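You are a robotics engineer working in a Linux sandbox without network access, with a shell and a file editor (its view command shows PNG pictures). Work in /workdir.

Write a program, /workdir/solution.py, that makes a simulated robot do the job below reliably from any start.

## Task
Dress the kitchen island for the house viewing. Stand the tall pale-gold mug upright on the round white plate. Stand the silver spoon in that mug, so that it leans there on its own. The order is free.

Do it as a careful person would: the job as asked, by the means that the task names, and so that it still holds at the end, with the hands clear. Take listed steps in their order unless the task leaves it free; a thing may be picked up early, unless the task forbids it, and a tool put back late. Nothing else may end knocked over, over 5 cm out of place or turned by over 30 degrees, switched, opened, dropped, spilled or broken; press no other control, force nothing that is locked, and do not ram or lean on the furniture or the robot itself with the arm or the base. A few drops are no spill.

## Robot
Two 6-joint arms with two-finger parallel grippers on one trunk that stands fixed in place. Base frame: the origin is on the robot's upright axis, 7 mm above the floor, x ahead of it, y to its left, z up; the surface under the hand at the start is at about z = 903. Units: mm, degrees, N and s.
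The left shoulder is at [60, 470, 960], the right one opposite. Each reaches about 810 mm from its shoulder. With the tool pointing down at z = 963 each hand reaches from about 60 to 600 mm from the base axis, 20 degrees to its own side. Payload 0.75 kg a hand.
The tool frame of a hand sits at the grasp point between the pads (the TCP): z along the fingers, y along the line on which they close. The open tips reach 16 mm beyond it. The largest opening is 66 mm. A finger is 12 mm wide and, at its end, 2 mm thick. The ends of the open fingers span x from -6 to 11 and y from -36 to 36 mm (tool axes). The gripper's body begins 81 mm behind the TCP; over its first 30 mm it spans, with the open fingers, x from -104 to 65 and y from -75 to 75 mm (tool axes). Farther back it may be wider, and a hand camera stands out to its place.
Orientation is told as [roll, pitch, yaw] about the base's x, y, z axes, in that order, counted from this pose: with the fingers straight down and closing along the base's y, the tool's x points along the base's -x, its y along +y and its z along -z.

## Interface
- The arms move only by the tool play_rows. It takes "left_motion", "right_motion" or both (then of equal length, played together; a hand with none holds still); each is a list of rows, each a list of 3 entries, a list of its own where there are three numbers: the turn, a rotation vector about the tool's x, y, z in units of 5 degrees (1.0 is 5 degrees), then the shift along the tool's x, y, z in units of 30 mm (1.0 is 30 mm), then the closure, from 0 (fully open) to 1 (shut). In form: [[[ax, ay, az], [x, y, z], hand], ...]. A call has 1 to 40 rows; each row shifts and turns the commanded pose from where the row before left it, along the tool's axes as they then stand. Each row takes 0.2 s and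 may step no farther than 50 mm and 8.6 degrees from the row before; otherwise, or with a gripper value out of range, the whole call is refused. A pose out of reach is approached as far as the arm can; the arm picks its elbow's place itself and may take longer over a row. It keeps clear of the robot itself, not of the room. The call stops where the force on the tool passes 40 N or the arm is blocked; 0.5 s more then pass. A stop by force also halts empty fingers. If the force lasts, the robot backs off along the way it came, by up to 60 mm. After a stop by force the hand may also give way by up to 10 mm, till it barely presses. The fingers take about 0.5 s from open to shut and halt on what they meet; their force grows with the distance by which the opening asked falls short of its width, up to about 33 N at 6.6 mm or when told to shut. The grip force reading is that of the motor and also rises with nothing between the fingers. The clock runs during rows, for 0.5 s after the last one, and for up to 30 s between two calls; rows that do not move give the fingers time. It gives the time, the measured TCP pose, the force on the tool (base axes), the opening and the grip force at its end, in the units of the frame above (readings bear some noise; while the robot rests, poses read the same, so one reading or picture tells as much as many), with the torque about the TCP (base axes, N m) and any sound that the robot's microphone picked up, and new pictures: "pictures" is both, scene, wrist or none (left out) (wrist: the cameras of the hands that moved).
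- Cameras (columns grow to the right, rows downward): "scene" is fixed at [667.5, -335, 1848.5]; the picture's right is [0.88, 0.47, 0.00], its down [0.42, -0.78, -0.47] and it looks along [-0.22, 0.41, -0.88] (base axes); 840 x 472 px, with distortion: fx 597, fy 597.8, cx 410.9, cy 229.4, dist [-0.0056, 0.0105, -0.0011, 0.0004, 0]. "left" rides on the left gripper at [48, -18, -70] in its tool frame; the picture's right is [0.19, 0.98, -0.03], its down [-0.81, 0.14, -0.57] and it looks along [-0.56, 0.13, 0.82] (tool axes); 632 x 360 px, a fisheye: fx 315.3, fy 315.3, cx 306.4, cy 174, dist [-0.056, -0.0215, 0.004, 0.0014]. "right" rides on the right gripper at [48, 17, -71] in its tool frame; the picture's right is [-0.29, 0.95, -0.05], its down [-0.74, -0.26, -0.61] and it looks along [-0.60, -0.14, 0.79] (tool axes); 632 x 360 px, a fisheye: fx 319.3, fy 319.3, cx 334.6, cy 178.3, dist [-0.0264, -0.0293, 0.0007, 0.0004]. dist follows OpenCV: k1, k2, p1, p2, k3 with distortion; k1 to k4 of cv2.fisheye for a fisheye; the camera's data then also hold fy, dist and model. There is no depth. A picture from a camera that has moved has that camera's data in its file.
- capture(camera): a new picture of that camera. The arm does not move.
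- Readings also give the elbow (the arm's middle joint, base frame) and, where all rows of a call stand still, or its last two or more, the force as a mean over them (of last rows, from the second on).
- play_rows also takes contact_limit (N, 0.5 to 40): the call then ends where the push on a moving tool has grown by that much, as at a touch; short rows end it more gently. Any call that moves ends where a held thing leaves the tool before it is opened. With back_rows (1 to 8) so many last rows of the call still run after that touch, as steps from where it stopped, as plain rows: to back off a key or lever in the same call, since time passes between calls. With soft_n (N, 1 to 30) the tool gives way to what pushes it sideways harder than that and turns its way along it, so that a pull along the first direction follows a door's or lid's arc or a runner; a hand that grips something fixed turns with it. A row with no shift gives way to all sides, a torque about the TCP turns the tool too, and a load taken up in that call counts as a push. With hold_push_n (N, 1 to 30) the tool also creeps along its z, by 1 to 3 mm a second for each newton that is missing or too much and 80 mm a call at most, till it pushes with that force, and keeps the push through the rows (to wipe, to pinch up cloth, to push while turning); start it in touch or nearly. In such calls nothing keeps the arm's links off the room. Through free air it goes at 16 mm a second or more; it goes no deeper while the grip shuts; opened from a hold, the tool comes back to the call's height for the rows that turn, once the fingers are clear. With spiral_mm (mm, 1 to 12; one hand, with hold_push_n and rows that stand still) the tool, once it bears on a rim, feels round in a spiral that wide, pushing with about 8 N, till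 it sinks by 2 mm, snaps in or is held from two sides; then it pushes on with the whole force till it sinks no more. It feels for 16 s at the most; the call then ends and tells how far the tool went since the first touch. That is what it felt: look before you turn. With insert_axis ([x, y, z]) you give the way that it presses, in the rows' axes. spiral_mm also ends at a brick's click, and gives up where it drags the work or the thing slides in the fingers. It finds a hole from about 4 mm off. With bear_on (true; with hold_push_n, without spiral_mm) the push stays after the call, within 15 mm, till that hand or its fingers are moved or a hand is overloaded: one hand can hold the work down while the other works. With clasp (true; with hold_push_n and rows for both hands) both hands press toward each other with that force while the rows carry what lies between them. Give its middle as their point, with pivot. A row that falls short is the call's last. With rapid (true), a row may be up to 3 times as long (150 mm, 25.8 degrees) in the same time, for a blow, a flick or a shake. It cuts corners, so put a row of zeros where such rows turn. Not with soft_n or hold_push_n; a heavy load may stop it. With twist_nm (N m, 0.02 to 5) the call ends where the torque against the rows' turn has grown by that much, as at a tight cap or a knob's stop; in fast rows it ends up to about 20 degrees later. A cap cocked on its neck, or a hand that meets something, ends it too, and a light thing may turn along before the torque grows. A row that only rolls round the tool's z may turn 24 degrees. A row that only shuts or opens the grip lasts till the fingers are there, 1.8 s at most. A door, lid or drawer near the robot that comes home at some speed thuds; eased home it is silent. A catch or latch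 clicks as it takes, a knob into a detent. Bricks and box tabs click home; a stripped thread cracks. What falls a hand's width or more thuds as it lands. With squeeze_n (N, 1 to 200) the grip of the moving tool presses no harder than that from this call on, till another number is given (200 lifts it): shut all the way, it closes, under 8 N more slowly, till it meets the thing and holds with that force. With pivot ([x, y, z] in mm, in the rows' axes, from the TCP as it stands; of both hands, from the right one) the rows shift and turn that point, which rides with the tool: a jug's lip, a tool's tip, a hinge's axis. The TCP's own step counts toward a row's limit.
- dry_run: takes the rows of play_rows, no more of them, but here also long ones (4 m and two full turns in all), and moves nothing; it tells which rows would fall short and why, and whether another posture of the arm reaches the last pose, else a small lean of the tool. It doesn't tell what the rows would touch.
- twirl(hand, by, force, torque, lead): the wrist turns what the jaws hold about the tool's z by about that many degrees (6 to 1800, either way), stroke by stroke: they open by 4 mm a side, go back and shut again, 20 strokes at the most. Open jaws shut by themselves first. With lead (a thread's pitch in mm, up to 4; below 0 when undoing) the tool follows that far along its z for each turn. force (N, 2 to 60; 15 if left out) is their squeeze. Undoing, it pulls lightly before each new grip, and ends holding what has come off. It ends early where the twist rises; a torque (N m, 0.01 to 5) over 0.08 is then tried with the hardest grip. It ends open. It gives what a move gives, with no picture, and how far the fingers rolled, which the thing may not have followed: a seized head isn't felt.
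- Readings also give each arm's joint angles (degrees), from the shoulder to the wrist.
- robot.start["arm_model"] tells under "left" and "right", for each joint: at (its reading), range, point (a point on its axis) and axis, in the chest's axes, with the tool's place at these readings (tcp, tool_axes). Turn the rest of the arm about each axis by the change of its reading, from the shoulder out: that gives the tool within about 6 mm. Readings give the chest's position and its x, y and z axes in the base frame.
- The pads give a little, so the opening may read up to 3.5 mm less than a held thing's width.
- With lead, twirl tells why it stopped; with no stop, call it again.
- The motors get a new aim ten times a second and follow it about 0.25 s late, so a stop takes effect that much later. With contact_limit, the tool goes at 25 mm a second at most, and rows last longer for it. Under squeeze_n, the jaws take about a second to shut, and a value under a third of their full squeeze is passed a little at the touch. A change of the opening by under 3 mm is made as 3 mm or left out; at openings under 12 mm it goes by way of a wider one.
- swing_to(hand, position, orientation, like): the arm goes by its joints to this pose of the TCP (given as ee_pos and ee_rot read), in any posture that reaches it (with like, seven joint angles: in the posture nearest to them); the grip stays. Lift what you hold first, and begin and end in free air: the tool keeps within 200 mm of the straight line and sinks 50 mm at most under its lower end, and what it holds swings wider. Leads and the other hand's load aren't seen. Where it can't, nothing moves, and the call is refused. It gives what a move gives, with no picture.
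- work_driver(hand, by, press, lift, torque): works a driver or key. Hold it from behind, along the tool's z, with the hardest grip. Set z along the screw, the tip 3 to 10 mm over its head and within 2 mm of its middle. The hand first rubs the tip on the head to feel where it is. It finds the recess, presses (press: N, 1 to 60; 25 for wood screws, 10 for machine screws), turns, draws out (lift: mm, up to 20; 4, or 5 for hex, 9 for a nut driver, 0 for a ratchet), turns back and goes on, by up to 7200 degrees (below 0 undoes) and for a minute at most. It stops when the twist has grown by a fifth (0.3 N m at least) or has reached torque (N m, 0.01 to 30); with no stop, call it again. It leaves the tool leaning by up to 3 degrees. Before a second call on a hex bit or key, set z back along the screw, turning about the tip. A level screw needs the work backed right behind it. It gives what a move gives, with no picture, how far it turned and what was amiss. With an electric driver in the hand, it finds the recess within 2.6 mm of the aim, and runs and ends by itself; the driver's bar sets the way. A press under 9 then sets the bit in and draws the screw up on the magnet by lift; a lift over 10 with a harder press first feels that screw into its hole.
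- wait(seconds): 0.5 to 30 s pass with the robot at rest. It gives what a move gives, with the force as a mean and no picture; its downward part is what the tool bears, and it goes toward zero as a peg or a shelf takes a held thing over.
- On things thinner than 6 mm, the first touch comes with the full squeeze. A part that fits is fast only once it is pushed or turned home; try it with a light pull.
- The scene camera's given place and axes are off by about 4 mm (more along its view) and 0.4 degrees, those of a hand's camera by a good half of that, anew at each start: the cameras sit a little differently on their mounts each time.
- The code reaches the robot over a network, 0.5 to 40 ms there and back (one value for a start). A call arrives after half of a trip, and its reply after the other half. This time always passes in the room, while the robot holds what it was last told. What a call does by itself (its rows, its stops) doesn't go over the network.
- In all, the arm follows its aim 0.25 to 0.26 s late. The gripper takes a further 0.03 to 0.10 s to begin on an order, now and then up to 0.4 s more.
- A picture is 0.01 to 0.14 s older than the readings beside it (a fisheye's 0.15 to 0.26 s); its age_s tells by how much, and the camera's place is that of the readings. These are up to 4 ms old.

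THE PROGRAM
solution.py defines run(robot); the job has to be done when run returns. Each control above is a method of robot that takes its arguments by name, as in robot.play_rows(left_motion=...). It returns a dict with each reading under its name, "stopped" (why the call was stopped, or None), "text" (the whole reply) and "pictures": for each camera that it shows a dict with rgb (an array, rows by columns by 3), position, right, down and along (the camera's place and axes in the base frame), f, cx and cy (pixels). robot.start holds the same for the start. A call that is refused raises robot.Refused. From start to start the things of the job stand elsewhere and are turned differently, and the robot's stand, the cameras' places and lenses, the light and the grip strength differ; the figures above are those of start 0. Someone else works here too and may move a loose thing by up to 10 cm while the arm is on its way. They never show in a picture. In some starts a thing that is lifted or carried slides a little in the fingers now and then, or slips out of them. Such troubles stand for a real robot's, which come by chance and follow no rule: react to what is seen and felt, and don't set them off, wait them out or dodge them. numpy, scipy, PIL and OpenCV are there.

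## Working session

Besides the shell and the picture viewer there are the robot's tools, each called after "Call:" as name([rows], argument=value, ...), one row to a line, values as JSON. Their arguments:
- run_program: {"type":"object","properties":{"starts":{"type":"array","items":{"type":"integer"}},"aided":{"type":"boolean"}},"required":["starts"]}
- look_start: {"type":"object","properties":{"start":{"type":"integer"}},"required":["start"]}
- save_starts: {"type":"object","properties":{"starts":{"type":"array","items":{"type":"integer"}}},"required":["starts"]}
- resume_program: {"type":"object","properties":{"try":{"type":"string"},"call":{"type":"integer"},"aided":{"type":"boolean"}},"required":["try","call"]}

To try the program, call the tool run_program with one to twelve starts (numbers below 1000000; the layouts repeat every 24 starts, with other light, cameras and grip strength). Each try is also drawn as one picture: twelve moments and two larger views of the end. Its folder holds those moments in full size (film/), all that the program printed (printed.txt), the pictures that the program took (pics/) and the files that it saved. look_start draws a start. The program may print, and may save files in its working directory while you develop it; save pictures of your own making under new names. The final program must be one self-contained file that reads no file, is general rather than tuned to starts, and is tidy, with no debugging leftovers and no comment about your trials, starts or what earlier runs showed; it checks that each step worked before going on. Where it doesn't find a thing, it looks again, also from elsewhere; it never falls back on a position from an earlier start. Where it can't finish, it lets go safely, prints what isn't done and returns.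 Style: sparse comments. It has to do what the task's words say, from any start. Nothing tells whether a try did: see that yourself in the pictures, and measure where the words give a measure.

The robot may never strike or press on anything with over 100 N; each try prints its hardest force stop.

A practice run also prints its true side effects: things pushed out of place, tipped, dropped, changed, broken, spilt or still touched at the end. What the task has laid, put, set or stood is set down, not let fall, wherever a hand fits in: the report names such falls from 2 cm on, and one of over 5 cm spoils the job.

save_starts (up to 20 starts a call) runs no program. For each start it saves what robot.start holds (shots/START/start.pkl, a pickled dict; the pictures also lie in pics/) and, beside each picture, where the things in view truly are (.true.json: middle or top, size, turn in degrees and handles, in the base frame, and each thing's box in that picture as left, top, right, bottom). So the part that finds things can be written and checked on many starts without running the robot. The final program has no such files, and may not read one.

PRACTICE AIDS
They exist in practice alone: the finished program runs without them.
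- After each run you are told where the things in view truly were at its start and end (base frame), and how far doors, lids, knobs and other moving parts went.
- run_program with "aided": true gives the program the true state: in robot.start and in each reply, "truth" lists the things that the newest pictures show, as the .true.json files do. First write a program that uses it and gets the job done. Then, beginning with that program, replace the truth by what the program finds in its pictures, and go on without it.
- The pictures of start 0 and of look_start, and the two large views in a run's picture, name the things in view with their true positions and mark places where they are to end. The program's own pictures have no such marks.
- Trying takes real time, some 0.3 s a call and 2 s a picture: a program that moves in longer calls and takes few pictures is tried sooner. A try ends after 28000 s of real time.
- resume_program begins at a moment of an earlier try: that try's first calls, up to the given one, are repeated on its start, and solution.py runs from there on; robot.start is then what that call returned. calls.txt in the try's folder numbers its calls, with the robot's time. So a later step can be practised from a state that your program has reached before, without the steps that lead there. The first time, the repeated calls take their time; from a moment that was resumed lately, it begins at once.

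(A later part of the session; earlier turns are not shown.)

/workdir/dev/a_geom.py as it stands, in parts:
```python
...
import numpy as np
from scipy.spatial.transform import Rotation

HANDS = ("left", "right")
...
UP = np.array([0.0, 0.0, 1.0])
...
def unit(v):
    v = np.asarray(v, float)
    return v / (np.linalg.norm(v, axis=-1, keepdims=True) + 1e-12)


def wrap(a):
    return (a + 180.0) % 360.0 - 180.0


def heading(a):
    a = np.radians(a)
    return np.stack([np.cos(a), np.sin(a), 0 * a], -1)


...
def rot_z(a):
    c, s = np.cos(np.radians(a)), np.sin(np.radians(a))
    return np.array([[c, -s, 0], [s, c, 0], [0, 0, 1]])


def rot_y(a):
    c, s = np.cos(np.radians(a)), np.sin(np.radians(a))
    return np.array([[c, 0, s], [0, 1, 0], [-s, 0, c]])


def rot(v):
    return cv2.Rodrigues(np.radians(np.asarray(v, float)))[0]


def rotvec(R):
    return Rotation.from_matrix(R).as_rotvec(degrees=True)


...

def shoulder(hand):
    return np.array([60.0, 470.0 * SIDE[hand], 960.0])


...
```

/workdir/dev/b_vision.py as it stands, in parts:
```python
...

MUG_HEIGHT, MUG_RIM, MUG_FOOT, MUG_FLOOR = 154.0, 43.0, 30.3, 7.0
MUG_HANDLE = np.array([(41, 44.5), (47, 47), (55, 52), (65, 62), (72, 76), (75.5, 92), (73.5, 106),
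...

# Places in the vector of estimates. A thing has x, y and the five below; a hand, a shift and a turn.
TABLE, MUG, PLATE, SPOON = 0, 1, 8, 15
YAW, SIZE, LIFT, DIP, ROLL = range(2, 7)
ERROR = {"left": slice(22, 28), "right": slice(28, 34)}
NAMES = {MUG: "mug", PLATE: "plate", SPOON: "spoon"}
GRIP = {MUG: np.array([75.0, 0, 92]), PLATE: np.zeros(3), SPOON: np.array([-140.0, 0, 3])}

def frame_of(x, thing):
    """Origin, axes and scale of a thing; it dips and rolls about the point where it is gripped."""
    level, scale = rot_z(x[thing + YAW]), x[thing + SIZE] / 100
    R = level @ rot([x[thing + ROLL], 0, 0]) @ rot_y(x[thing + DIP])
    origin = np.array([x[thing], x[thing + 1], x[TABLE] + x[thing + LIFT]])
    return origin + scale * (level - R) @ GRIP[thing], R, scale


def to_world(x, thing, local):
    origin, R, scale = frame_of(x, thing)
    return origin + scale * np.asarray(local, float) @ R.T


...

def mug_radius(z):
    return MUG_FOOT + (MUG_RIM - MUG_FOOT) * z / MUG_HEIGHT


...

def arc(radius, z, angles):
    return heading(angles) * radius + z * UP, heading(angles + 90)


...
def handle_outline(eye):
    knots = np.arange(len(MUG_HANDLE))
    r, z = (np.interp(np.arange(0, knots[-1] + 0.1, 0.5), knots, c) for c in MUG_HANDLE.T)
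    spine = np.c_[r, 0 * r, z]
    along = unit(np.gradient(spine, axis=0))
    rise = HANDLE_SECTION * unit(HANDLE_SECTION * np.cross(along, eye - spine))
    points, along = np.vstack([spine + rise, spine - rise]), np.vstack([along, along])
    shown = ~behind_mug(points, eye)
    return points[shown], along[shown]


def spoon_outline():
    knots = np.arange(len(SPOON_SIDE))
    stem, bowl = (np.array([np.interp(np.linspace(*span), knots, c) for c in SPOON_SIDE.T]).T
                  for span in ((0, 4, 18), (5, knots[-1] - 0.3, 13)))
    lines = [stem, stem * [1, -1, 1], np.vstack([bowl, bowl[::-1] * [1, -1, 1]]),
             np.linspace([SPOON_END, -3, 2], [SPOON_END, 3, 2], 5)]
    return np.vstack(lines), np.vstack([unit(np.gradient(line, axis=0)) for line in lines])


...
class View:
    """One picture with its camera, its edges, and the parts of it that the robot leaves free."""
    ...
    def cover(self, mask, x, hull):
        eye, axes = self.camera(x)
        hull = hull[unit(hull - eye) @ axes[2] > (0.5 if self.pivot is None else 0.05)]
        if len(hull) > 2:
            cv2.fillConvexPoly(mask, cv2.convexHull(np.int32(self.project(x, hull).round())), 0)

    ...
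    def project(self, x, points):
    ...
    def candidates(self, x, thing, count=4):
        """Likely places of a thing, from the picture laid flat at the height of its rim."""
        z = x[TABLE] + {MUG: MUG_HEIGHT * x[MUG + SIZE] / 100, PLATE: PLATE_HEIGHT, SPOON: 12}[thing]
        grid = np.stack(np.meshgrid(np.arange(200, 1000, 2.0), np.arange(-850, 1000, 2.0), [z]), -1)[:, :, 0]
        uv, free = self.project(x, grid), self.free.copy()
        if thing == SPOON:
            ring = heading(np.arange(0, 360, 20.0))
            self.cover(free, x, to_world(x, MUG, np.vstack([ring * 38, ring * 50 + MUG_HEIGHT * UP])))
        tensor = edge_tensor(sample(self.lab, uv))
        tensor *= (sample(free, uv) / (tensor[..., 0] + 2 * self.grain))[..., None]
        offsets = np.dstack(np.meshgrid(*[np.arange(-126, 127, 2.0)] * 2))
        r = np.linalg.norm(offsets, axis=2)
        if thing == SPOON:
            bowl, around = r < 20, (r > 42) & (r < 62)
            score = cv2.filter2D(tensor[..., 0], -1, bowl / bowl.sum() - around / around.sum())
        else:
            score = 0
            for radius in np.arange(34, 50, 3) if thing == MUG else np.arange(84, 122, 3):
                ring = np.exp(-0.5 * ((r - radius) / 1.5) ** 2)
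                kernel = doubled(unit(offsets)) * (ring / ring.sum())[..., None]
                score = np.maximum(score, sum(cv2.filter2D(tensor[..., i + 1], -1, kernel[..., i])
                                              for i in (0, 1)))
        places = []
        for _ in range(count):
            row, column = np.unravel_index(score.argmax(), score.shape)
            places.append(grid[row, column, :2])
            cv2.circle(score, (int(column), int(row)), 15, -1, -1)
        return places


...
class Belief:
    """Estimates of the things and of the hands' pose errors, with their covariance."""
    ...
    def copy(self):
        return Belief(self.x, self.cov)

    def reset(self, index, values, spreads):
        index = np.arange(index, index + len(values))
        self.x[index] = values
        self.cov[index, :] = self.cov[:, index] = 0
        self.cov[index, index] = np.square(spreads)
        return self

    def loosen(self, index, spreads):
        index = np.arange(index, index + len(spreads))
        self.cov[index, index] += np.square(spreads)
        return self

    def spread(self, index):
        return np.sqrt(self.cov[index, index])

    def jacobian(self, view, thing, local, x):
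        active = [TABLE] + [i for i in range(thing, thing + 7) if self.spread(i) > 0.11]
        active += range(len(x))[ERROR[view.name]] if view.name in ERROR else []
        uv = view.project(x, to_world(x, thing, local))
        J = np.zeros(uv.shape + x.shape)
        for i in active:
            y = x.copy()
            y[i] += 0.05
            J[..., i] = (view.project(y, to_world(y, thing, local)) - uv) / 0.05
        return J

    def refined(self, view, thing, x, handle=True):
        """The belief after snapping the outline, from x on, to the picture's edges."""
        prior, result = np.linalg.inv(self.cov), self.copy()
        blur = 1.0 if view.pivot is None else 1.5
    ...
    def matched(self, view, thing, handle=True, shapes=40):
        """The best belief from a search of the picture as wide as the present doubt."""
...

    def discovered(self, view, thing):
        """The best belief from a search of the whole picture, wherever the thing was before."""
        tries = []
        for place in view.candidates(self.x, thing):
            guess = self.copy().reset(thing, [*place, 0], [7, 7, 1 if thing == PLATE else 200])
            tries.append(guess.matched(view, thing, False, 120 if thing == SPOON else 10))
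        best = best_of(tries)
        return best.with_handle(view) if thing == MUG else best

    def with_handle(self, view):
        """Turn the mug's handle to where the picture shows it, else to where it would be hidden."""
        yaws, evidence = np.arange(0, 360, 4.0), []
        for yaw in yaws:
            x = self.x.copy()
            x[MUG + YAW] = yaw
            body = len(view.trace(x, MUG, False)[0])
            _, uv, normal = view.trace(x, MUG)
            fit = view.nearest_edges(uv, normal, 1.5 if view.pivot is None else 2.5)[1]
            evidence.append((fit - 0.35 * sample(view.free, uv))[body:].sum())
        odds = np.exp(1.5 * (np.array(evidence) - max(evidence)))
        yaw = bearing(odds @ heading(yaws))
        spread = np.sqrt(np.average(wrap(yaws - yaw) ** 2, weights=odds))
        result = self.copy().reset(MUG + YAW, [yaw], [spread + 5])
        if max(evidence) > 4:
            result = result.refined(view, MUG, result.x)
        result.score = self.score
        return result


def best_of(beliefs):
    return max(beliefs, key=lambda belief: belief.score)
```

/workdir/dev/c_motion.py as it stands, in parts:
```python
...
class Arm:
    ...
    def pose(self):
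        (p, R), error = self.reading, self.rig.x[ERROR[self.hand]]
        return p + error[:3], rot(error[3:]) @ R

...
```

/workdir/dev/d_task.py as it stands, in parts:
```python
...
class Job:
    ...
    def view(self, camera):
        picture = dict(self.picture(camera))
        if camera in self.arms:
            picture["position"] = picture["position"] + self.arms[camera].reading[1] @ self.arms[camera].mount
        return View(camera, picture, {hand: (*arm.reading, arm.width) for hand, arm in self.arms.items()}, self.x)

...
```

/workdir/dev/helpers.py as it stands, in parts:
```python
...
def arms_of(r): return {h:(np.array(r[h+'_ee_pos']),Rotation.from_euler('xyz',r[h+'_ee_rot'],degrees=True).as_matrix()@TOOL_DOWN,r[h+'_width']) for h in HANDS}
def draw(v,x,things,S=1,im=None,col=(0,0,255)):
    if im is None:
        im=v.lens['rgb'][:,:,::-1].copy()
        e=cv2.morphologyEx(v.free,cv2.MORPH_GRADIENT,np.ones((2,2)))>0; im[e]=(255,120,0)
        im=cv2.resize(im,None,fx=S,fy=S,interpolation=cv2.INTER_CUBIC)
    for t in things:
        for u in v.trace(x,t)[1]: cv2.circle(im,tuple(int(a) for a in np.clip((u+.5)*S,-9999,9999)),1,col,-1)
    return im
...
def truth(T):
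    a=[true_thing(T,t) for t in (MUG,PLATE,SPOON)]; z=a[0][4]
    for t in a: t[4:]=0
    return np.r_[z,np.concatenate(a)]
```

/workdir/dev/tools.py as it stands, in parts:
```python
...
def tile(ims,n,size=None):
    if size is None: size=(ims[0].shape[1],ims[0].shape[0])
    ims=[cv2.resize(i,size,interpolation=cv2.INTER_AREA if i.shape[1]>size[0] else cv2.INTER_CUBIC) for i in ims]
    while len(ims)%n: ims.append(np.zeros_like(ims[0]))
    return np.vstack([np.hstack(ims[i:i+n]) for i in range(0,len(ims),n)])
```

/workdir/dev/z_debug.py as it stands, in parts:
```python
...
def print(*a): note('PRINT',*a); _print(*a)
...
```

```bash
cd /workdir; cat dev/x2.py; cat dev/vt.py; ls runs; ls runs/015*; cat shots/0/*.true.json 2>/dev/null | head -60; ls shots/0 shots/0/pics
```

```text
def _run(robot):
    j=Job(robot); j.survey(); arm=j.arms['right']
    cfgs=[(-118,r) for r in (0,8,-8,16,-16,24,-24,0)]
    for station,roll in cfgs:
      try:
        t=true_thing(S['truth'],SPOON); j.belief.reset(SPOON,t[:4],[2,2,1,.5]); GRIP[SPOON][0]=station
        def grasp():
            R=rot(roll*heading(t[2]))@aim(j.x[SPOON + YAW] + 180, 97)
            return to_world(j.x, SPOON, GRIP[SPOON])-R@SPOON_PINCH,R
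        arm.closure=0
        arm.travel(raised((grasp()[0]+60*heading(t[2]),grasp()[1]),90)); v=j.view('right'); j.confirm(v,SPOON); j.confirm(v,PLATE)
        arm.closure=.4
        arm.move(raised(grasp(),40),within=5); j.belief.loosen(28,.2*Belief.HAND_SPREAD)
        if not j.confirm(j.view('right'),SPOON) and np.linalg.norm(true_thing(S['truth'],SPOON)[:2]-t[:2])>5: print('moved'); continue
        arm.closure=.68
        arm.touch_down(grasp(),28); j.view('right')
        arm.grip(0); out=[]
        def T(): out.append((int(true_thing(S['truth'],SPOON)[5]),arm.width))
        T(); j.view('right')
        for n in (5,10,20,40): arm.play([],rest=n);T()
        a=arm.pose
        arm.follow(line(arm.pose,raised(a,15)))
        for n in (20,40): arm.play([],rest=n);T()
        j.view('right')
        arm.follow(line(arm.pose,raised(a,2)))
        arm.grip(40); arm.follow(line(arm.pose,raised(arm.pose,80)))
        print(roll,t[5],j.x[31:34],out)
      except Setback as e:
        print(roll,t[5],'LOST',out,str(e)[8:60]); arm.grip(60); arm.follow(line(arm.pose,raised(arm.pose,80)))
import sys,pickle,json,time
sys.path.insert(0,'/workdir/dev')
exec(open('/workdir/dev/a_geom.py').read()+open('/workdir/dev/b_vision.py').read()+open('/workdir/dev/c_motion.py').read()+open('/workdir/dev/d_task.py').read())
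exec(open('/workdir/dev/helpers.py').read())
from tools import tile
003_start3
004_start19
005_start19
006_start19
007_start0
007_start18
008_start19
008_start7
008_start9
009_start0
009_start19
010_start19
010_start2
010_start8
010_start9
011_start18
011_start2
011_start21
014_start0
014_start19
014_start3
015_start0
015_start12
015_start13
015_start2
015_start21
015_start3
015_start8
015_start9
016_start17
016_start18
016_start2
016_start21
016_start8
017_start20
017_start26
017_start32
017_start41
017_start42
017_start45
018_start26
018_start42
018_start8
runs/015_start0:
calls.txt
film
film.png
log.txt
o00.jpg
o01.jpg
o02.jpg
o03.jpg
o04.jpg
o05.jpg
o06.jpg
o07.jpg
o08.jpg
o09.jpg
o10.jpg
o11.jpg
o12.jpg
o13.jpg
o14.jpg
o15.jpg
o16.jpg
o17.jpg
o18.jpg
o19.jpg
o20.jpg
o21.jpg
o22.jpg
o23.jpg
o24.jpg
o25.jpg
o26.jpg
o27.jpg
o28.jpg
o29.jpg
o30.jpg
o31.jpg
o32.jpg
o33.jpg
o34.jpg
o35.jpg
o36.jpg
o37.jpg
pics
printed.txt
solution.py
views.pkl

runs/015_start12:
calls.txt
film
film.png
log.txt
o00.jpg
o01.jpg
o02.jpg
o03.jpg
o04.jpg
o05.jpg
o06.jpg
o07.jpg
o08.jpg
o09.jpg
o10.jpg
o11.jpg
o12.jpg
o13.jpg
o14.jpg
o15.jpg
o16.jpg
o17.jpg
o18.jpg
o19.jpg
o20.jpg
o21.jpg
o22.jpg
o23.jpg
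o24.jpg
o25.jpg
pics
printed.txt
solution.py
views.pkl

runs/015_start13:
calls.txt
film
film.png
log.txt
o00.jpg
o01.jpg
o02.jpg
o03.jpg
o04.jpg
o05.jpg
o06.jpg
o07.jpg
o08.jpg
o09.jpg
o10.jpg
o11.jpg
o12.jpg
o13.jpg
o14.jpg
o15.jpg
o16.jpg
o17.jpg
o18.jpg
o19.jpg
o20.jpg
o21.jpg
o22.jpg
pics
printed.txt
solution.py
views.pkl

runs/015_start2:
calls.txt
film
film.png
log.txt
o00.jpg
o01.jpg
o02.jpg
o03.jpg
o04.jpg
o05.jpg
o06.jpg
o07.jpg
o08.jpg
o09.jpg
o10.jpg
o11.jpg
o12.jpg
o13.jpg
o14.jpg
o15.jpg
o16.jpg
o17.jpg
o18.jpg
o19.jpg
o20.jpg
o21.jpg
o22.jpg
o23.jpg
o24.jpg
o25.jpg
o26.jpg
o27.jpg
o28.jpg
o29.jpg
o30.jpg
o31.jpg
o32.jpg
o33.jpg
o34.jpg
o35.jpg
o36.jpg
o37.jpg
o38.jpg
o39.jpg
o40.jpg
pics
printed.txt
solution.py
views.pkl

runs/015_start21:
calls.txt
film
film.png
log.txt
o00.jpg
o01.jpg
o02.jpg
o03.jpg
o04.jpg
o05.jpg
o06.jpg
o07.jpg
o08.jpg
o09.jpg
o10.jpg
o11.jpg
o12.jpg
o13.jpg
o14.jpg
o15.jpg
o16.jpg
o17.jpg
o18.jpg
o19.jpg
o20.jpg
o21.jpg
o22.jpg
o23.jpg
o24.jpg
o25.jpg
o26.jpg
o27.jpg
o28.jpg
o29.jpg
o30.jpg
o31.jpg
o32.jpg
o33.jpg
o34.jpg
o35.jpg
pics
printed.txt
solution.py
views.pkl

runs/015_start3:
calls.txt
film
film.png
log.txt
o00.jpg
o01.jpg
o02.jpg
o03.jpg
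o04.jpg
o05.jpg
o06.jpg
o07.jpg
o08.jpg
o09.jpg
o10.jpg
o11.jpg
o12.jpg
o13.jpg
o14.jpg
o15.jpg
o16.jpg
o17.jpg
o18.jpg
o19.jpg
o20.jpg
o21.jpg
o22.jpg
o23.jpg
o24.jpg
o25.jpg
pics
printed.txt
solution.py
views.pkl

runs/015_start8:
calls.txt
film
film.png
log.txt
o00.jpg
o01.jpg
o02.jpg
o03.jpg
o04.jpg
o05.jpg
o06.jpg
o07.jpg
o08.jpg
o09.jpg
o10.jpg
o11.jpg
o12.jpg
o13.jpg
o14.jpg
o15.jpg
o16.jpg
o17.jpg
o18.jpg
o19.jpg
o20.jpg
o21.jpg
o22.jpg
o23.jpg
o24.jpg
o25.jpg
o26.jpg
o27.jpg
o28.jpg
o29.jpg
o30.jpg
o31.jpg
o32.jpg
o33.jpg
o34.jpg
o35.jpg
o36.jpg
o37.jpg
pics
printed.txt
solution.py
views.pkl

runs/015_start9:
calls.txt
film
film.png
log.txt
o00.jpg
o01.jpg
o02.jpg
o03.jpg
o04.jpg
o05.jpg
o06.jpg
pics
printed.txt
solution.py
views.pkl
shots/0:
pics
start.pkl

shots/0/pics:
000_left.json
000_left.png
000_left.true.json
000_right.json
000_right.png
000_right.true.json
000_scene.json
000_scene.png
000_scene.true.json
```

View /workdir/runs/015_start3/film.png

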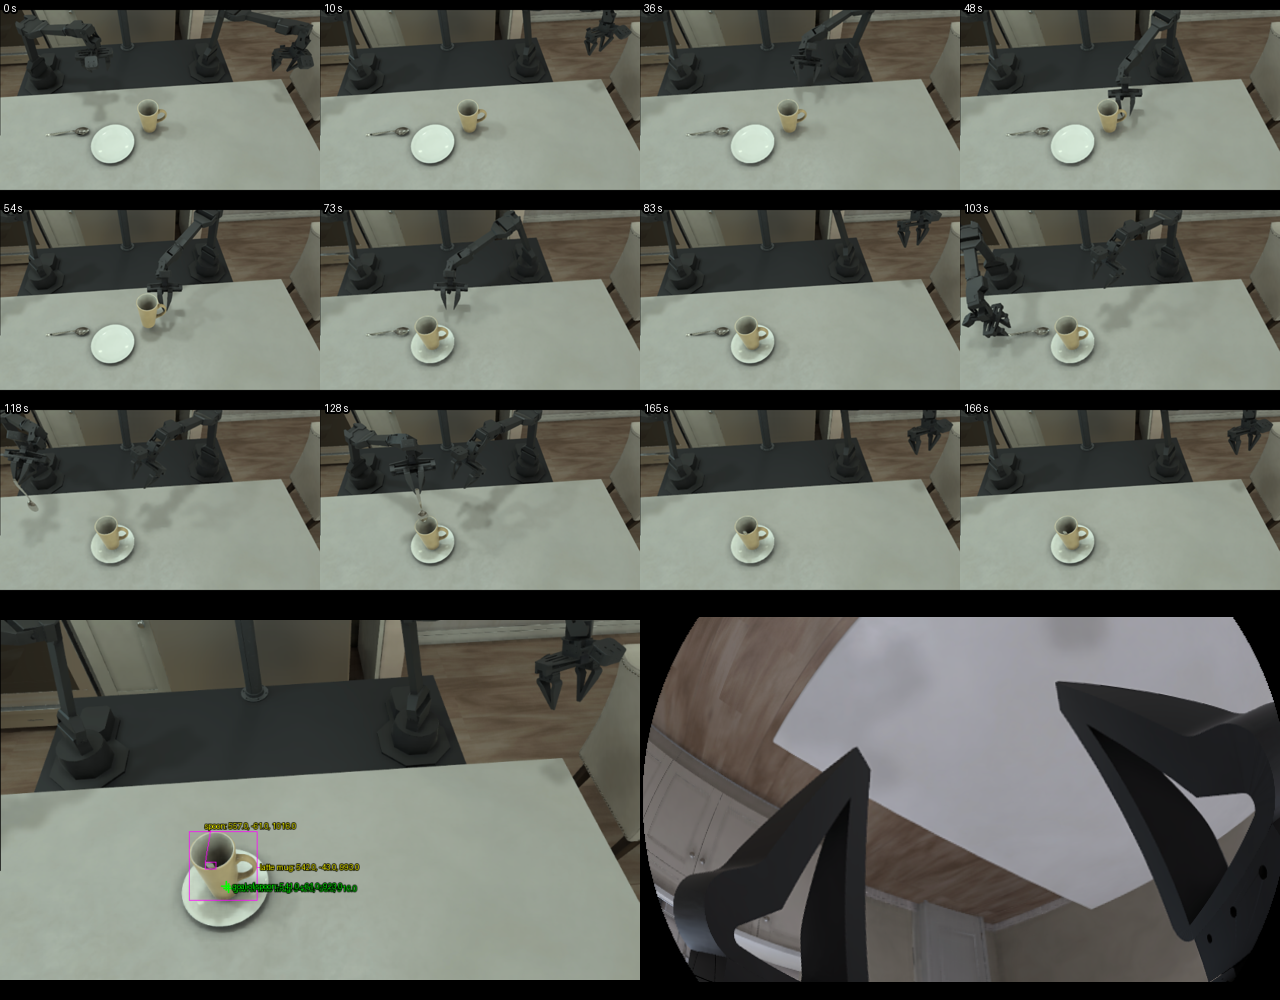

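```bash
cd /workdir; python3 - <<'E'
import sys; sys.path.insert(0,'dev')
from vt import *
for n in range(24):
    t=truth(json.load(open(f'shots/{n}/pics/000_scene.true.json'))['things'])
    print(n, round(t[0]), 'mug',t[1:5],'plate',t[8:10],t[11].round(),'spoon',t[15:19])
E
cat shots/0/pics/000_scene.true.json | tr -d ' \n' | cut -c1-1500
```

```text
0 903 mug [504.3 258.   91.  102.6] plate [704.  94.] 94.0 spoon [505.9 -45.3  91.   99.5]
1 904 mug [509.6 188.   92.   92.2] plate [678.  77.] 97.0 spoon [ 519.  -122.9   92.    89.5]
2 908 mug [550.  -18.5  90.   94.2] plate [ 709. -213.] 100.0 spoon [ 552.  -327.5   90.    91.5]
3 910 mug [468.7 104.   89.  100. ] plate [543. -58.] 92.0 spoon [ 465.1 -201.6   89.    97.5]
4 916 mug [497.2 253.1  97.   94.8] plate [706. 101.] 104.0 spoon [531.7 -53.6  97.   92. ]
5 914 mug [552.5 146.1  85.   91.6] plate [697. -96.] 99.0 spoon [ 527.  -164.4   85.    89. ]
6 909 mug [500.3 243.   91.   93.5] plate [651.  78.] 94.0 spoon [509.  -66.9  91.   91. ]
7 907 mug [491.  181.   93.  103.2] plate [660.  70.] 106.0 spoon [ 509.6 -122.1   93.   100. ]
8 910 mug [486.3  77.   91.   91.6] plate [681. -72.] 102.0 spoon [ 494.  -234.5   91.    88.5]
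9 909 mug [502.  157.   90.  101.3] plate [670. -54.] 107.0 spoon [ 499.  -148.    90.    98.5]
10 913 mug [555.6 131.6  85.   90.3] plate [691. -79.] 104.0 spoon [ 529. -179.   85.   88.]
11 905 mug [553.2 144.6  84.   94.8] plate [ 687. -128.] 107.0 spoon [ 519.3 -162.5   84.    92. ]
12 911 mug [514.4 155.   88.   90.9] plate [598.  -5.] 105.0 spoon [ 505.  -155.5   88.    88.5]
13 912 mug [483.7 644.1  95.  100. ] plate [690. 448.] 106.0 spoon [512.5 340.1  95.   97.5]
14 909 mug [493.7 154.5  89.   98.7] plate [643. -38.] 97.0 spoon [ 489.1 -151.6   89.    96. ]
15 919 mug [578.8 161.5  86.   94.2] plate [618.   3.] 102.0 spoon [ 556.1 -148.    86.    91. ]
16 918 mug [549.  163.1  84.  100. ] plate [618.  -4.] 98.0 spoon [ 514.6 -140.    84.    97.5]
17 916 mug [513.3  59.5  94.   98.1] plate [ 704. -116.] 93.0 spoon [ 531.7 -247.1   94.    95.5]
18 905 mug [526.8  41.   86.   90.9] plate [ 678. -226.] 93.0 spoon [ 506.  -269.9   86.    88. ]
19 911 mug [500.3 127.   88.  100. ] plate [ 657. -130.] 104.0 spoon [ 490.2 -177.7   88.    97.5]
20 918 mug [495.3  68.5  91.   98.1] plate [679. -88.] 97.0 spoon [ 500.9 -238.3   91.    95. ]
21 904 mug [480.6  48.   92.   96.1] plate [ 662. -141.] 102.0 spoon [ 491.9 -259.3   92.    93.5]
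22 905 mug [526.2 232.5  94.   95.5] plate [535.  78.] 104.0 spoon [550.8 -75.   94.   92.5]
23 906 mug [540.8 150.6  96.   95.5] plate [578.  -5.] 107.0 spoon [ 576.7 -156.2   96.    92.5]
{"time_s":0.0,"things":[{"name":"lattemug","centre":[504.0,277.0,981.0],"size":[126.0,88.0,158.0],"yaw":91.0,"tilt":0,"foot_top_z":[903.0,1060.0],"handles":[[503.0,336.0,998.0]],"box":[468,114,523,200]},{"name":"sideplate","top":[704.0,94.0,909.0],"size":[111.0,111.0],"yaw":-82.0},{"name":"spoon","centre":[507.0,-110.0,912.0],"size":[199.0,42.0,19.0],"yaw":91.0,"tilt":0,"foot_top_z":[903.0,921.0],"handles":[[508.0,-138.0,911.0]],"box":[356,304,423,415]}]}
```

```bash
cd /workdir; grep -h STOPPED runs/01[4-8]*/log.txt | sed 's/^\[[^]]*\] //; s/[0-9.]\+/N/g' | sort | uniq -c | sort -rn | cut -c1-260; grep -h TEXT runs/01[4-8]*/log.txt | sed 's/^\[[^]]*\] //; s/[0-9.]\+/N/g' | sort | uniq -c | sort -rn | cut -c1-220; cat runs/015_start2/printed.txt | cut -c1-300; python3 - <<'E'
import re,glob
for f in sorted(glob.glob('/workdir/runs/01[578]*/log.txt')):
    L=open(f).read().split('\n'); n=0
    for i,l in enumerate(L):
        if '] touch ' in l:
            seq=[];k=i-1
            while 'follow' in L[k] and len(seq)<11:
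                m=re.search(r'miss \[([^]]*)\].*F \[([^]]*)\] w ([0-9.]+)',L[k]); seq.append((float(m[1].split()[2]),float(m[2].split()[2]))); w=float(m[3]); k-=1
            n+=1
            if n<=2: print(f.split('/')[-2][4:],int(w),l.split()[-1],' '.join(f'{a:.0f}/{b:.0f}' for a,b in seq[::-1]))
E
```

```text
     12 STOPPED stopped in row N (right hand): the held thing left the tool; the commanded pose is now the measured one
      5 STOPPED stopped in row N (right hand): the force on the tool passed its limit at N N (the readings are from after the stop); the commanded pose is now the measured one
      1 STOPPED stopped in row N (left hand): the held thing left the tool; the commanded pose is now the measured one
      4 TEXT right hand out of reach, approached as far as the arm can: row N (row N: joint N at its end (N is at the shoulder); short by N mm and N degrees)
      3 TEXT heard: thud
erect leeway 14.868426192350544
Setback: stopped in row 15 (right hand): the held thing left the tool; the commanded pose is now the measured one
erect leeway 14.164351606645045
Setback: stopped in row 30 (right hand): the held thing left the tool; the commanded pose is now the measured one
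Setback: the fingers have missed the spoon
Setback: the fingers have missed the spoon
t 254.0 calls 130 views 41
start0 10 -2.5 -0/2 -1/2 0/2 -1/3 -1/2 -0/2 2/5 6/6
start0 40 5.1 0/7 -0/6 -0/6 -0/6 1/10 5/18
start12 9 1.7 0/-6 -1/5 -1/5 -1/4 -1/4 2/4 6/6
start12 40 21.1 -2/7 5/13
start13 10 4.6 0/-4 -3/3 -3/3 -0/3 2/4 5/6
start13 40 15.6 4/6 -0/14 4/14 8/19
start2 9 12.3 -7/2 3/2 4/3 4/3
start2 9 -3.9 5/-3 1/1 1/3 -1/-0 2/3 -0/2 -0/2 4/4
start21 9 0.6 -4/4 -2/-0 1/-4 3/-3 3/-3 2/1 5/-1
start21 9 8.4 -3/-5 4/-2 -1/2 0/-2 4/-2
start3 10 0.3 1/-2 -3/2 -3/3 -3/2 -3/2 1/3 4/6
start3 40 8.1 9/2 -6/5 0/-5 0/13 4/22
start8 40 8.0 1/6 0/6 -0/6 0/6 4/17 8/22
start8 10 3.7 -0/0 2/5 3/5 2/5 3/5 4/5 8/8
start20 40 -3.1 2/1 0/5 -1/2 -1/5 -4/-2 -0/4 1/9 5/16
start20 40 -0.6 -1/6 1/5 2/4 2/6 2/6 0/4 3/14 7/20
start26 40 -0.9 -3/-2 1/4 3/6 2/6 2/7 2/6 3/7 7/18
start26 40 2.9 3/7 -1/5 -1/6 -0/6 -1/5 3/12 7/20
start32 39 -7.4 1/7 -0/6 0/6 -1/4 0/7 0/7 0/6 1/8 5/17
start32 39 -7.2 -0/7 -1/6 0/5 0/7 0/6 -0/7 0/7 1/9 5/20
start41 40 3.6 2/2 -0/6 2/3 -0/6 -0/6 3/16 8/20
start41 40 -1.7 0/7 -0/7 -0/6 -0/6 3/4 1/5 3/0 6/9
start42 40 5.2 -3/5 0/6 -0/7 0/6 2/9 5/18
start42 40 5.1 -4/0 3/6 3/6 3/6 2/6 5/11
start45 40 0.3 1/1 -2/6 -3/6 -1/7 -2/6 1/11 4/23
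start45 40 -1.8 1/1 -0/6 -1/7 1/5 -0/7 -0/6 2/15 6/23
start26 20 5.5 -1/6 -3/4 1/-1 0/6 3/3 6/5
start26 20 -3.2 2/2 -1/6 -1/7 -1/6 -1/6 -1/6 1/11 5/18
start42 21 3.0 -4/6 -0/5 1/7 -0/6 0/6 3/16 7/18
start42 21 11.6 0/6 -1/6 0/11 4/17 8/20
start8 21 2.3 2/2 -1/7 0/-2 1/0 -2/8 2/6 6/15
start8 21 4.6 -1/6 -1/7 -0/6 -1/7 1/13 5/18
```

```bash
cd /workdir; mkdir -p old; cp dev/[a-d]_*.py old/; python3 - <<'E'
import re
p='dev/a_geom.py'; s=open(p).read()
s=s.replace('''from scipy.spatial.transform import Rotation
''','''from scipy.spatial import cKDTree
from scipy.spatial.transform import Rotation
''')
s=s.replace('''def shoulder(hand):''','''def compose(a, b):
    return a[0] + a[1] @ b[0], a[1] @ b[1]


def inverted(pose):
    return -pose[0] @ pose[1], pose[1].T


def shifted(pose, shift):
    return pose[0] + shift, pose[1]


def raised(pose, height):
    return shifted(pose, height * UP)


def between(a, b, share):
    return a[0] + share * (b[0] - a[0]), rot(share * rotvec(b[1] @ a[1].T)) @ a[1]


def apart(a, b):
    """Distance between two poses, with a degree counted as 3 mm."""
    return max(np.linalg.norm(b[0] - a[0]), 3 * np.linalg.norm(rotvec(b[1] @ a[1].T)))


def shoulder(hand):''')
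open(p,'w').write(s)

p='dev/b_vision.py'; s=open(p).read()
a=s.index('MUG_HEIGHT, MUG_RIM'); b=s.index('# Places in the vector')
s=s[:a]+'''MUG_HEIGHT, MUG_RIM, MUG_FOOT, MUG_FLOOR = 153.0, 43.7, 29.6, 7.0
MUG_HANDLE = np.array([(39.2, 48.9), (45, 50.8), (52.5, 55), (62.3, 63.9), (70.2, 76.6), (74.3, 92.1),
                       (72.9, 105.8), (66.1, 118.1), (55.3, 124.5), (46.7, 122.5)])
HANDLE_SECTION = np.array([4.4, 7.5, 4.4])
PLATE_RADIUS, PLATE_HEIGHT, PLATE_FLOOR = 100.0, 19.0, 6.5
# Along the spoon from the middle of its bowl: station, half width, height when lying.
SPOON_SIDE = np.array([(-160, 6.2, 2.5), (-132, 5.9, 3.6), (-104, 4.8, 7.3), (-76, 3.4, 11), (-48, 2.2, 13.6),
                       (-32, 4.5, 14.3), (-24, 13.6, 15.1), (-13, 18.9, 16.2), (0, 20.5, 17.3),
                       (13, 18, 18.4), (24, 12.6, 19.5), (30.5, 7, 20.3), (33.5, 0, 20.6)])
SPOON_TIP, SPOON_END = SPOON_SIDE[-1], np.array([-165.0, 0, 2])

'''+s[b:]
s=s.replace('''GRIP = {MUG: np.array([75.0, 0, 92]), PLATE: np.zeros(3), SPOON: np.array([-140.0, 0, 3])}''','''GRIP = {MUG: np.array([74.3, 0, 94.5]), PLATE: np.zeros(3), SPOON: np.array([-123.0, 0, 4])}''')
a=s.index('def mug_radius'); b=s.index('def arc(')
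s=s[:a]+'''def grip_frame(x, thing):
    return to_world(x, thing, GRIP[thing]), frame_of(x, thing)[1]


def place_of(x, thing):
    return x[thing:thing + 2].copy()


def off_plate(x, place):
    return np.linalg.norm(place - place_of(x, PLATE))


def mug_radius(z):
    return MUG_FOOT + (MUG_RIM - MUG_FOOT) * z / MUG_HEIGHT


def behind_mug(points, eye):
    """Which points (mug's frame) its wall hides from the eye."""
    rays = points[:, None] + unit(eye - points)[:, None] * np.arange(0, 400, 6.0)[:, None]
    z = rays[..., 2]
    inside = np.hypot(rays[..., 0], rays[..., 1]) < mug_radius(z) + 2
    return ((inside[:, 1:] != inside[:, :-1]) & (z[:, 1:] > 0) & (z[:, :-1] < MUG_HEIGHT)).any(1)


'''+s[b:]
s=s.replace('''    shown = ~behind_mug(points, eye)
    return points[shown], along[shown]


def spoon_outline''','''    shown = ~behind_mug(points, eye) & (points[:, 0] > mug_radius(points[:, 2]) + 3)
    return points[shown], along[shown]


def spoon_outline''')
s=s.replace("np.linspace([SPOON_END, -3, 2], [SPOON_END, 3, 2], 5)]","SPOON_END + np.linspace([0, -3, 0], [0, 3, 0], 5)]")
s=s.replace('''            self.cover(free, x, to_world(x, MUG, np.vstack([ring * 38, ring * 50 + MUG_HEIGHT * UP])))
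''','''            self.cover(free, x, to_world(x, MUG, np.vstack([ring * 38, ring * 50 + MUG_HEIGHT * UP])))
            rim = to_world(x, PLATE, arc(PLATE_RADIUS, PLATE_HEIGHT, np.arange(0, 360, 10.0))[0])
            cv2.polylines(free, [np.int32(self.project(x, rim).round())], True, 0, 6)
''')
s=s.replace('''    def spread(self, index):
        return np.sqrt(self.cov[index, index])
''','''    def spread(self, index):
        return np.sqrt(self.cov[index, index])

    def drift(self, hand, distance):
        """The farther a hand has moved, the less is known about its error."""
        keep = np.ones(len(self.x))
        keep[ERROR[hand]] = np.exp(-distance / 2500)
        self.cov *= np.outer(keep, keep)
        self.loosen(ERROR[hand].start, self.HAND_SPREAD * np.sqrt(1 - keep[ERROR[hand]] ** 2))

    def put(self, thing, frame, shift, turn, tilt):
        """A copy with the thing's grip frame there, and that much doubt about it."""
        yaw, roll, dip = Rotation.from_matrix(frame[1]).as_euler("ZXY", degrees=True)
        x, y, z = frame[0] - rot_z(yaw) @ GRIP[thing] * self.x[thing + SIZE] / 100
        result = self.copy().reset(thing, [x, y, yaw], [shift, shift, turn])
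        return result.reset(thing + LIFT, [z - self.x[TABLE], dip, roll], [shift, tilt, tilt])
''')
a=s.index('    def discovered'); b=s.index('    def with_handle')
s=s[:a]+'''    def discovered(self, view, thing):
        """The best belief from a search of the whole picture, wherever the thing was before."""
        tries = []
        for place in view.candidates(self.x, thing):
            guess = self.copy().reset(thing, [*place, 0], [7, 7, 1 if thing == PLATE else 200])
            guess.reset(thing + LIFT, [0, 0, 0], [0.5, 1, 4] if thing == SPOON else [0.1] * 3)
            if thing != PLATE and off_plate(self.x, place) < PLATE_RADIUS + 20:
                tilt = 1 if off_plate(self.x, place) < 25 else 4
                guess.loosen(thing + LIFT, [tilt] * 3).x[thing + LIFT] = PLATE_FLOOR
            tries.append(guess.matched(view, thing, False, 120 if thing == SPOON else 10))
        best = best_of(tries)
        return best.with_handle(view) if thing == MUG else best

    def with_spoon_in_mug(self, view):
        """The best belief in which the spoon leans on the mug's rim."""
        rim = to_world(self.x, MUG, MUG_HEIGHT * UP)
        radius = (MUG_RIM - 7) * self.x[MUG + SIZE] / 100
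        guesses = [self.put(SPOON, (rim - radius * heading(yaw), rot_z(yaw) @ rot_y(76)), 3, 0.1, 5)
                   for yaw in np.arange(0, 360, 10.0)]
        return best_of(guess.refined(view, SPOON, guess.x) for guess in guesses)

'''+s[b:]
open(p,'w').write(s)
E
cat > dev/t1.py <<'E'
from vt import *
cv2.setNumThreads(1)
def one(s):
    st=pickle.load(open(f'shots/{s}/start.pkl','rb')); t=truth(json.load(open(f'shots/{s}/pics/000_scene.true.json'))['things'])
    t0=time.time(); b=Belief(); b.reset(0,[t[0]],[1]); v=View('scene',st['pictures']['scene'],arms_of(st),b.x); sc=[]
    for th in (PLATE,MUG,SPOON):
        b=b.discovered(v,th); sc.append(b.score)
    e=b.x[:22]-t; e[[3,17]]=wrap(e[[3,17]])
    cv2.imwrite(f'/tmp/v{s}.png',draw(v,b.x,(MUG,PLATE,SPOON)))
    return np.r_[s,np.array(sc)*100,e[1:5],e[8:12],e[15:19],b.spread(3),e[21],time.time()-t0]
if __name__=='__main__':
    from multiprocessing import Pool
    R=np.array(Pool(2).map(one,range(int(sys.argv[1]),int(sys.argv[2]))))
    med=np.median(R,0); mad=1.48*np.median(abs(R-med),0)
    print('med',med);print('mad',mad);print('min',R.min(0));print('max',R.max(0))
    for r in R:
        if r[1:4].min()<55 or abs(r[[4,5,8,9,12,13]]).max()>22 or abs(r[6])>2.5*r[16]+3 or abs(r[[7,11,15]]).max()>4 or abs(r[14])>4: print(r)
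E
OMP_NUM_THREADS=1 OPENBLAS_NUM_THREADS=1 python3 dev/t1.py 0 80
```

```text
med [39.5 97.  86.6 62.7 -0.8  0.8  0.4  0.3 -1.1 -0.3 -0.   0.4 -0.8  3.3 -0.2  0.5  1.2 -0.2  1.7]
mad [29.6  1.2  6.1  6.2  4.9  5.1  1.4  0.7  5.2  4.8  0.   0.5  6.4  5.1  1.2  1.6  0.9  0.9  0.1]
min [   0.    78.1   68.7   46.2  -12.9   -9.  -143.3   -4.2  -13.1  -11.5   -0.    -1.  -181.7   -8.8 -179.1   -5.     0.4   -4.5    1.5]
max [  79.    98.9   94.8   81.1    9.9   10.4  166.9    2.     8.5    8.3    0.     1.7   88.7 1023.5   40.9   10.4   93.6    3.2    1.9]
[ 2.  97.8 93.1 60.7 -6.   4.2  0.4 -0.  -9.4  4.2 -0.  -0.5 -3.9 14.2 -1.1  5.3  0.8  0.7  1.6]
[ 3.  98.5 90.6 57.8  1.8 -3.9  0.1  0.2  0.3 -3.9  0.   0.4 14.7  7.5 -2.8 -4.4  0.9  1.1  1.6]
[  5.   98.1  80.5  52.8  -4.2  -2.5 -10.4  -2.6  -5.1  -1.2  -0.    0.3  -4.2   3.6  -0.2   0.5  28.8   0.2   1.6]
[  7.   95.7  85.9  50.   -2.2  10.4 -28.3   0.6  -3.2   8.3  -0.    0.8  -6.    6.1   1.6   4.   25.8  -0.4   1.6]
[11.  96.2 78.4 63.5 -1.4 -2.3 -0.3  1.  -2.  -3.7 -0.   0.4 -3.6  6.1  1.2 10.4  0.8  1.   1.7]
[13.  94.7 77.5 57.8 -4.1  6.3  1.8 -1.5 -5.6  3.4 -0.  -0.  -6.1  0.2  0.7 -4.2  0.8 -1.6  1.7]
[16.  96.6 84.8 53.9  5.5  5.2 -0.4  1.4  5.5  3.4 -0.   0.4 19.9 13.  -4.  -2.2  0.8  1.2  1.6]
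[ 31.   96.6  68.7  57.8  -6.6   2.6   2.9  -4.2  -9.6  -0.2  -0.    0.8 -10.7   1.7   3.7  -0.5   0.8   0.2   1.6]
[  34.    97.7   93.7   57.5    1.6    4.8    9.6    1.4    0.6    0.9   -0.     1.1   88.7 1023.5  -94.5    5.7   31.6   -4.5    1.6]
[ 36.   97.   86.9  48.6 -10.6   4.2   0.8   1.4  -8.9   1.8  -0.    0.6 -51.4 411.3  40.9  -3.4   1.   -0.5   1.7]
[39.  97.1 86.2 50.1  1.1 -6.5  0.2  0.1  0.8 -6.9 -0.   0.1 13.4 -5.5 -5.   0.2  0.9 -0.1  1.7]
[42.  96.8 88.1 56.6 -5.7 -4.5  0.   0.7 -4.7 -4.9  0.   0.7  0.2  4.9 -0.3  4.6  0.8  1.5  1.7]
[43.  97.6 91.7 59.  -5.3  4.  -0.3 -0.4 -7.1  3.6 -0.   0.4 -3.4 13.  -0.7  4.2  0.7  0.3  1.6]
[ 47.   96.2  77.9  55.1 -12.1  -1.6   2.9  -1.6 -12.9  -3.6  -0.    1.2  -9.3   6.2  -1.6   7.2   0.8   3.2   1.7]
[48.  97.2 77.1 63.8 -1.5 -3.5  0.8  0.2 -2.4 -5.   0.   0.5 -1.8  1.4  0.2 -4.5  9.7 -0.7  1.8]
[59.  95.9 78.9 53.5  3.3  0.7 -4.7  0.1  3.4  0.8 -0.  -0.1  4.2 -0.5 -0.9 -2.7 28.8 -0.4  1.7]
[  66.    96.9   85.9   46.2   -0.8    0.8    1.7    1.2    0.9   -0.8    0.     1.3 -181.7  902.  -179.1    1.     1.9    1.     1.6]
[69.  98.  79.5 51.  -2.4 -5.5 40.  -1.6 -2.5 -5.9 -0.   0.8  7.6 -8.8 -2.7 -1.7 30.9  0.2  1.7]
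[72.  97.1 90.5 60.4 -4.1 -4.1  0.   0.6 -2.  -5.   0.   1.2 12.9  1.3 -5.2 -5.   0.8 -0.1  1.7]
[73.  98.  80.9 58.8 -8.4 -2.7 -0.3  0.6 -8.3 -3.4 -0.   0.3 -4.1  6.8 -1.7  6.4  0.8  1.2  1.6]
[ 76.   97.6  82.5  64.8   5.4  -9.   -0.5   0.8   5.6 -11.5  -0.    0.9   1.7   4.8   0.7   9.7   0.7  -1.    1.6]
```

```bash
cd /workdir; cat dev/tools.py | head -30; python3 - <<'E'
import sys; sys.path.insert(0,'dev')
from vt import *
ims=[cv2.imread(f'/tmp/v{s}.png') for s in (34,36,66)]
crops=[]
for s in (34,36,66,7,11,39,76,16):
    T=json.load(open(f'shots/{s}/pics/000_scene.true.json'))['things']; b=[t for t in T if t['name']=='spoon'][0]['box']
    c=((b[0]+b[2])/2,(b[1]+b[3])/2); im=cv2.imread(f'shots/{s}/pics/000_scene.png')
    crops.append(cv2.resize(cv2.getRectSubPix(im,(150,150),c),(375,375),interpolation=cv2.INTER_CUBIC))
cv2.imwrite('/tmp/o.png',np.vstack([tile(ims,3,(500,281)),tile(crops,4,(375,375))]))
E
```

```text
import numpy as np, cv2, pickle, json, glob
def project(c,P):
    P=np.atleast_2d(P)-c['position']; A=np.array([c['right'],c['down'],c['along']]); Q=P@A.T
    k=c['dist']
    if c['model']=='fisheye':
        r=np.hypot(Q[:,0],Q[:,1])+1e-9; t=np.arctan2(r,Q[:,2]); d=t*(1+k[0]*t**2+k[1]*t**4+k[2]*t**6+k[3]*t**8)
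        x,y=Q[:,0]*d/r,Q[:,1]*d/r
    else:
        a,b=Q[:,0]/Q[:,2],Q[:,1]/Q[:,2]; r2=a*a+b*b; g=1+k[0]*r2+k[1]*r2**2+k[4]*r2**3
        x=a*g+2*k[2]*a*b+k[3]*(r2+2*a*a); y=b*g+k[2]*(r2+2*b*b)+2*k[3]*a*b
    return np.c_[c['f']*x+c['cx'],c['fy']*y+c['cy']]
def tile(ims,n,size=None):
    if size is None: size=(ims[0].shape[1],ims[0].shape[0])
    ims=[cv2.resize(i,size,interpolation=cv2.INTER_AREA if i.shape[1]>size[0] else cv2.INTER_CUBIC) for i in ims]
    while len(ims)%n: ims.append(np.zeros_like(ims[0]))
    return np.vstack([np.hstack(ims[i:i+n]) for i in range(0,len(ims),n)])
```

View /tmp/o.png

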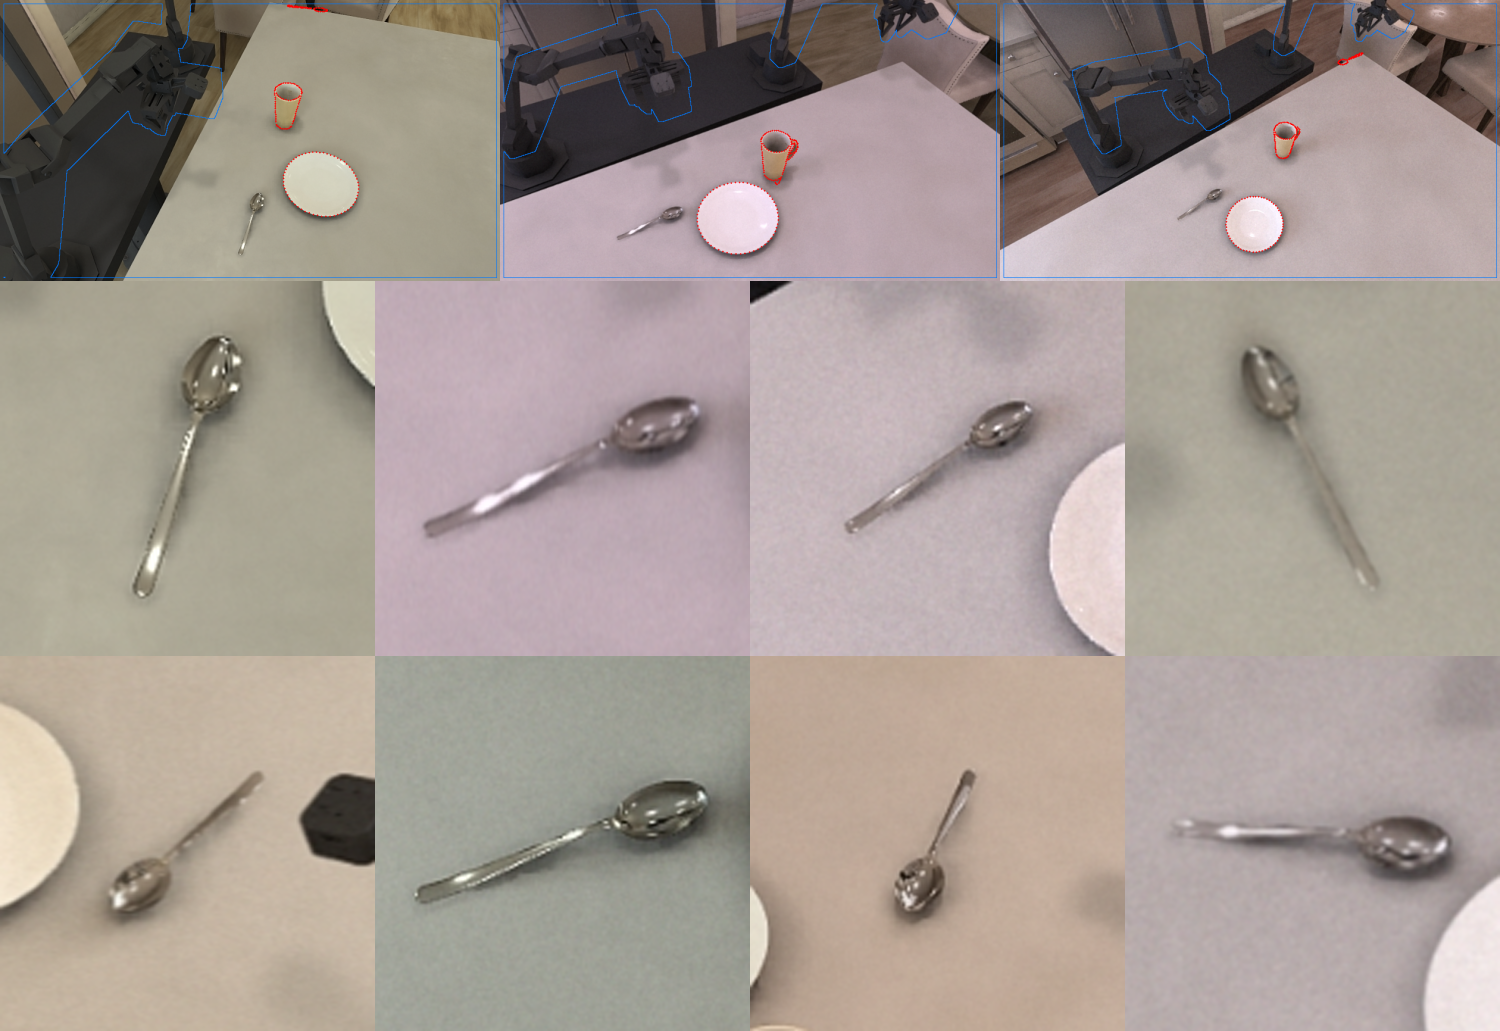

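```bash
cd /workdir; cat > dev/t7.py <<'E'
from vt import *
crops=[]
for s in eval(sys.argv[1]):
    st=pickle.load(open(f'shots/{s}/start.pkl','rb')); T=json.load(open(f'shots/{s}/pics/000_scene.true.json'))['things']; t=truth(T)
    b=Belief(); b.reset(0,[t[0]],[1]); v=View('scene',st['pictures']['scene'],arms_of(st),b.x)
    for th in (PLATE,MUG,SPOON): b=b.discovered(v,th)
    bb=[t for t in T if t['name']=='spoon'][0]['box']; c=((bb[0]+bb[2])*1.5,(bb[1]+bb[3])*1.5)
    x=b.x.copy(); x[15:22]=t[15:22]; x[15:17]+=b.x[8:10]-t[8:10]
    g=b.copy().reset(SPOON,x[15:22],[5,5,2,2,.1,.1,.1]); r=g.refined(v,SPOON,g.x)
    print(s,round(b.score,2),b.x[15:22]-x[15:22],round(r.score,2),r.x[15:22]-x[15:22])
    im=draw(v,b.x,(SPOON,),3); draw(v,x,(SPOON,),3,im=im,col=(0,200,0))
    crops.append(cv2.getRectSubPix(im,(420,420),c))
crops.append(cv2.imread('shots/11/pics/000_scene.png'))
cv2.imwrite('/tmp/o.png',tile(crops,3,(420,420)))
E
python3 dev/t7.py "(39,16,72,11,76)"
```

```text
39 0.5 [12.6  1.4 -5.   0.2 -0.  -0.  -0.1] 0.62 [ 2.   2.4 -0.4  0.   0.   0.   0. ]
16 0.54 [14.4  9.5 -4.  -2.2 -0.   0.2  1.2] 0.59 [ 3.1  2.4 -0.6  0.6  0.   0.   0. ]
72 0.6 [14.9  6.2 -5.2 -5.  -0.   0.  -0.1] 0.61 [ 2.1  0.8 -1.   1.1  0.   0.   0. ]
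11 0.63 [-1.6  9.8  1.2 10.4  0.   0.   1. ] 0.7 [-0.8  1.6  0.5  0.1  0.   0.   0. ]
76 0.65 [-4.  16.3  0.7  9.7 -0.   0.3 -1. ] 0.64 [ 1.   0.4  0.1 -0.   0.   0.   0. ]
```

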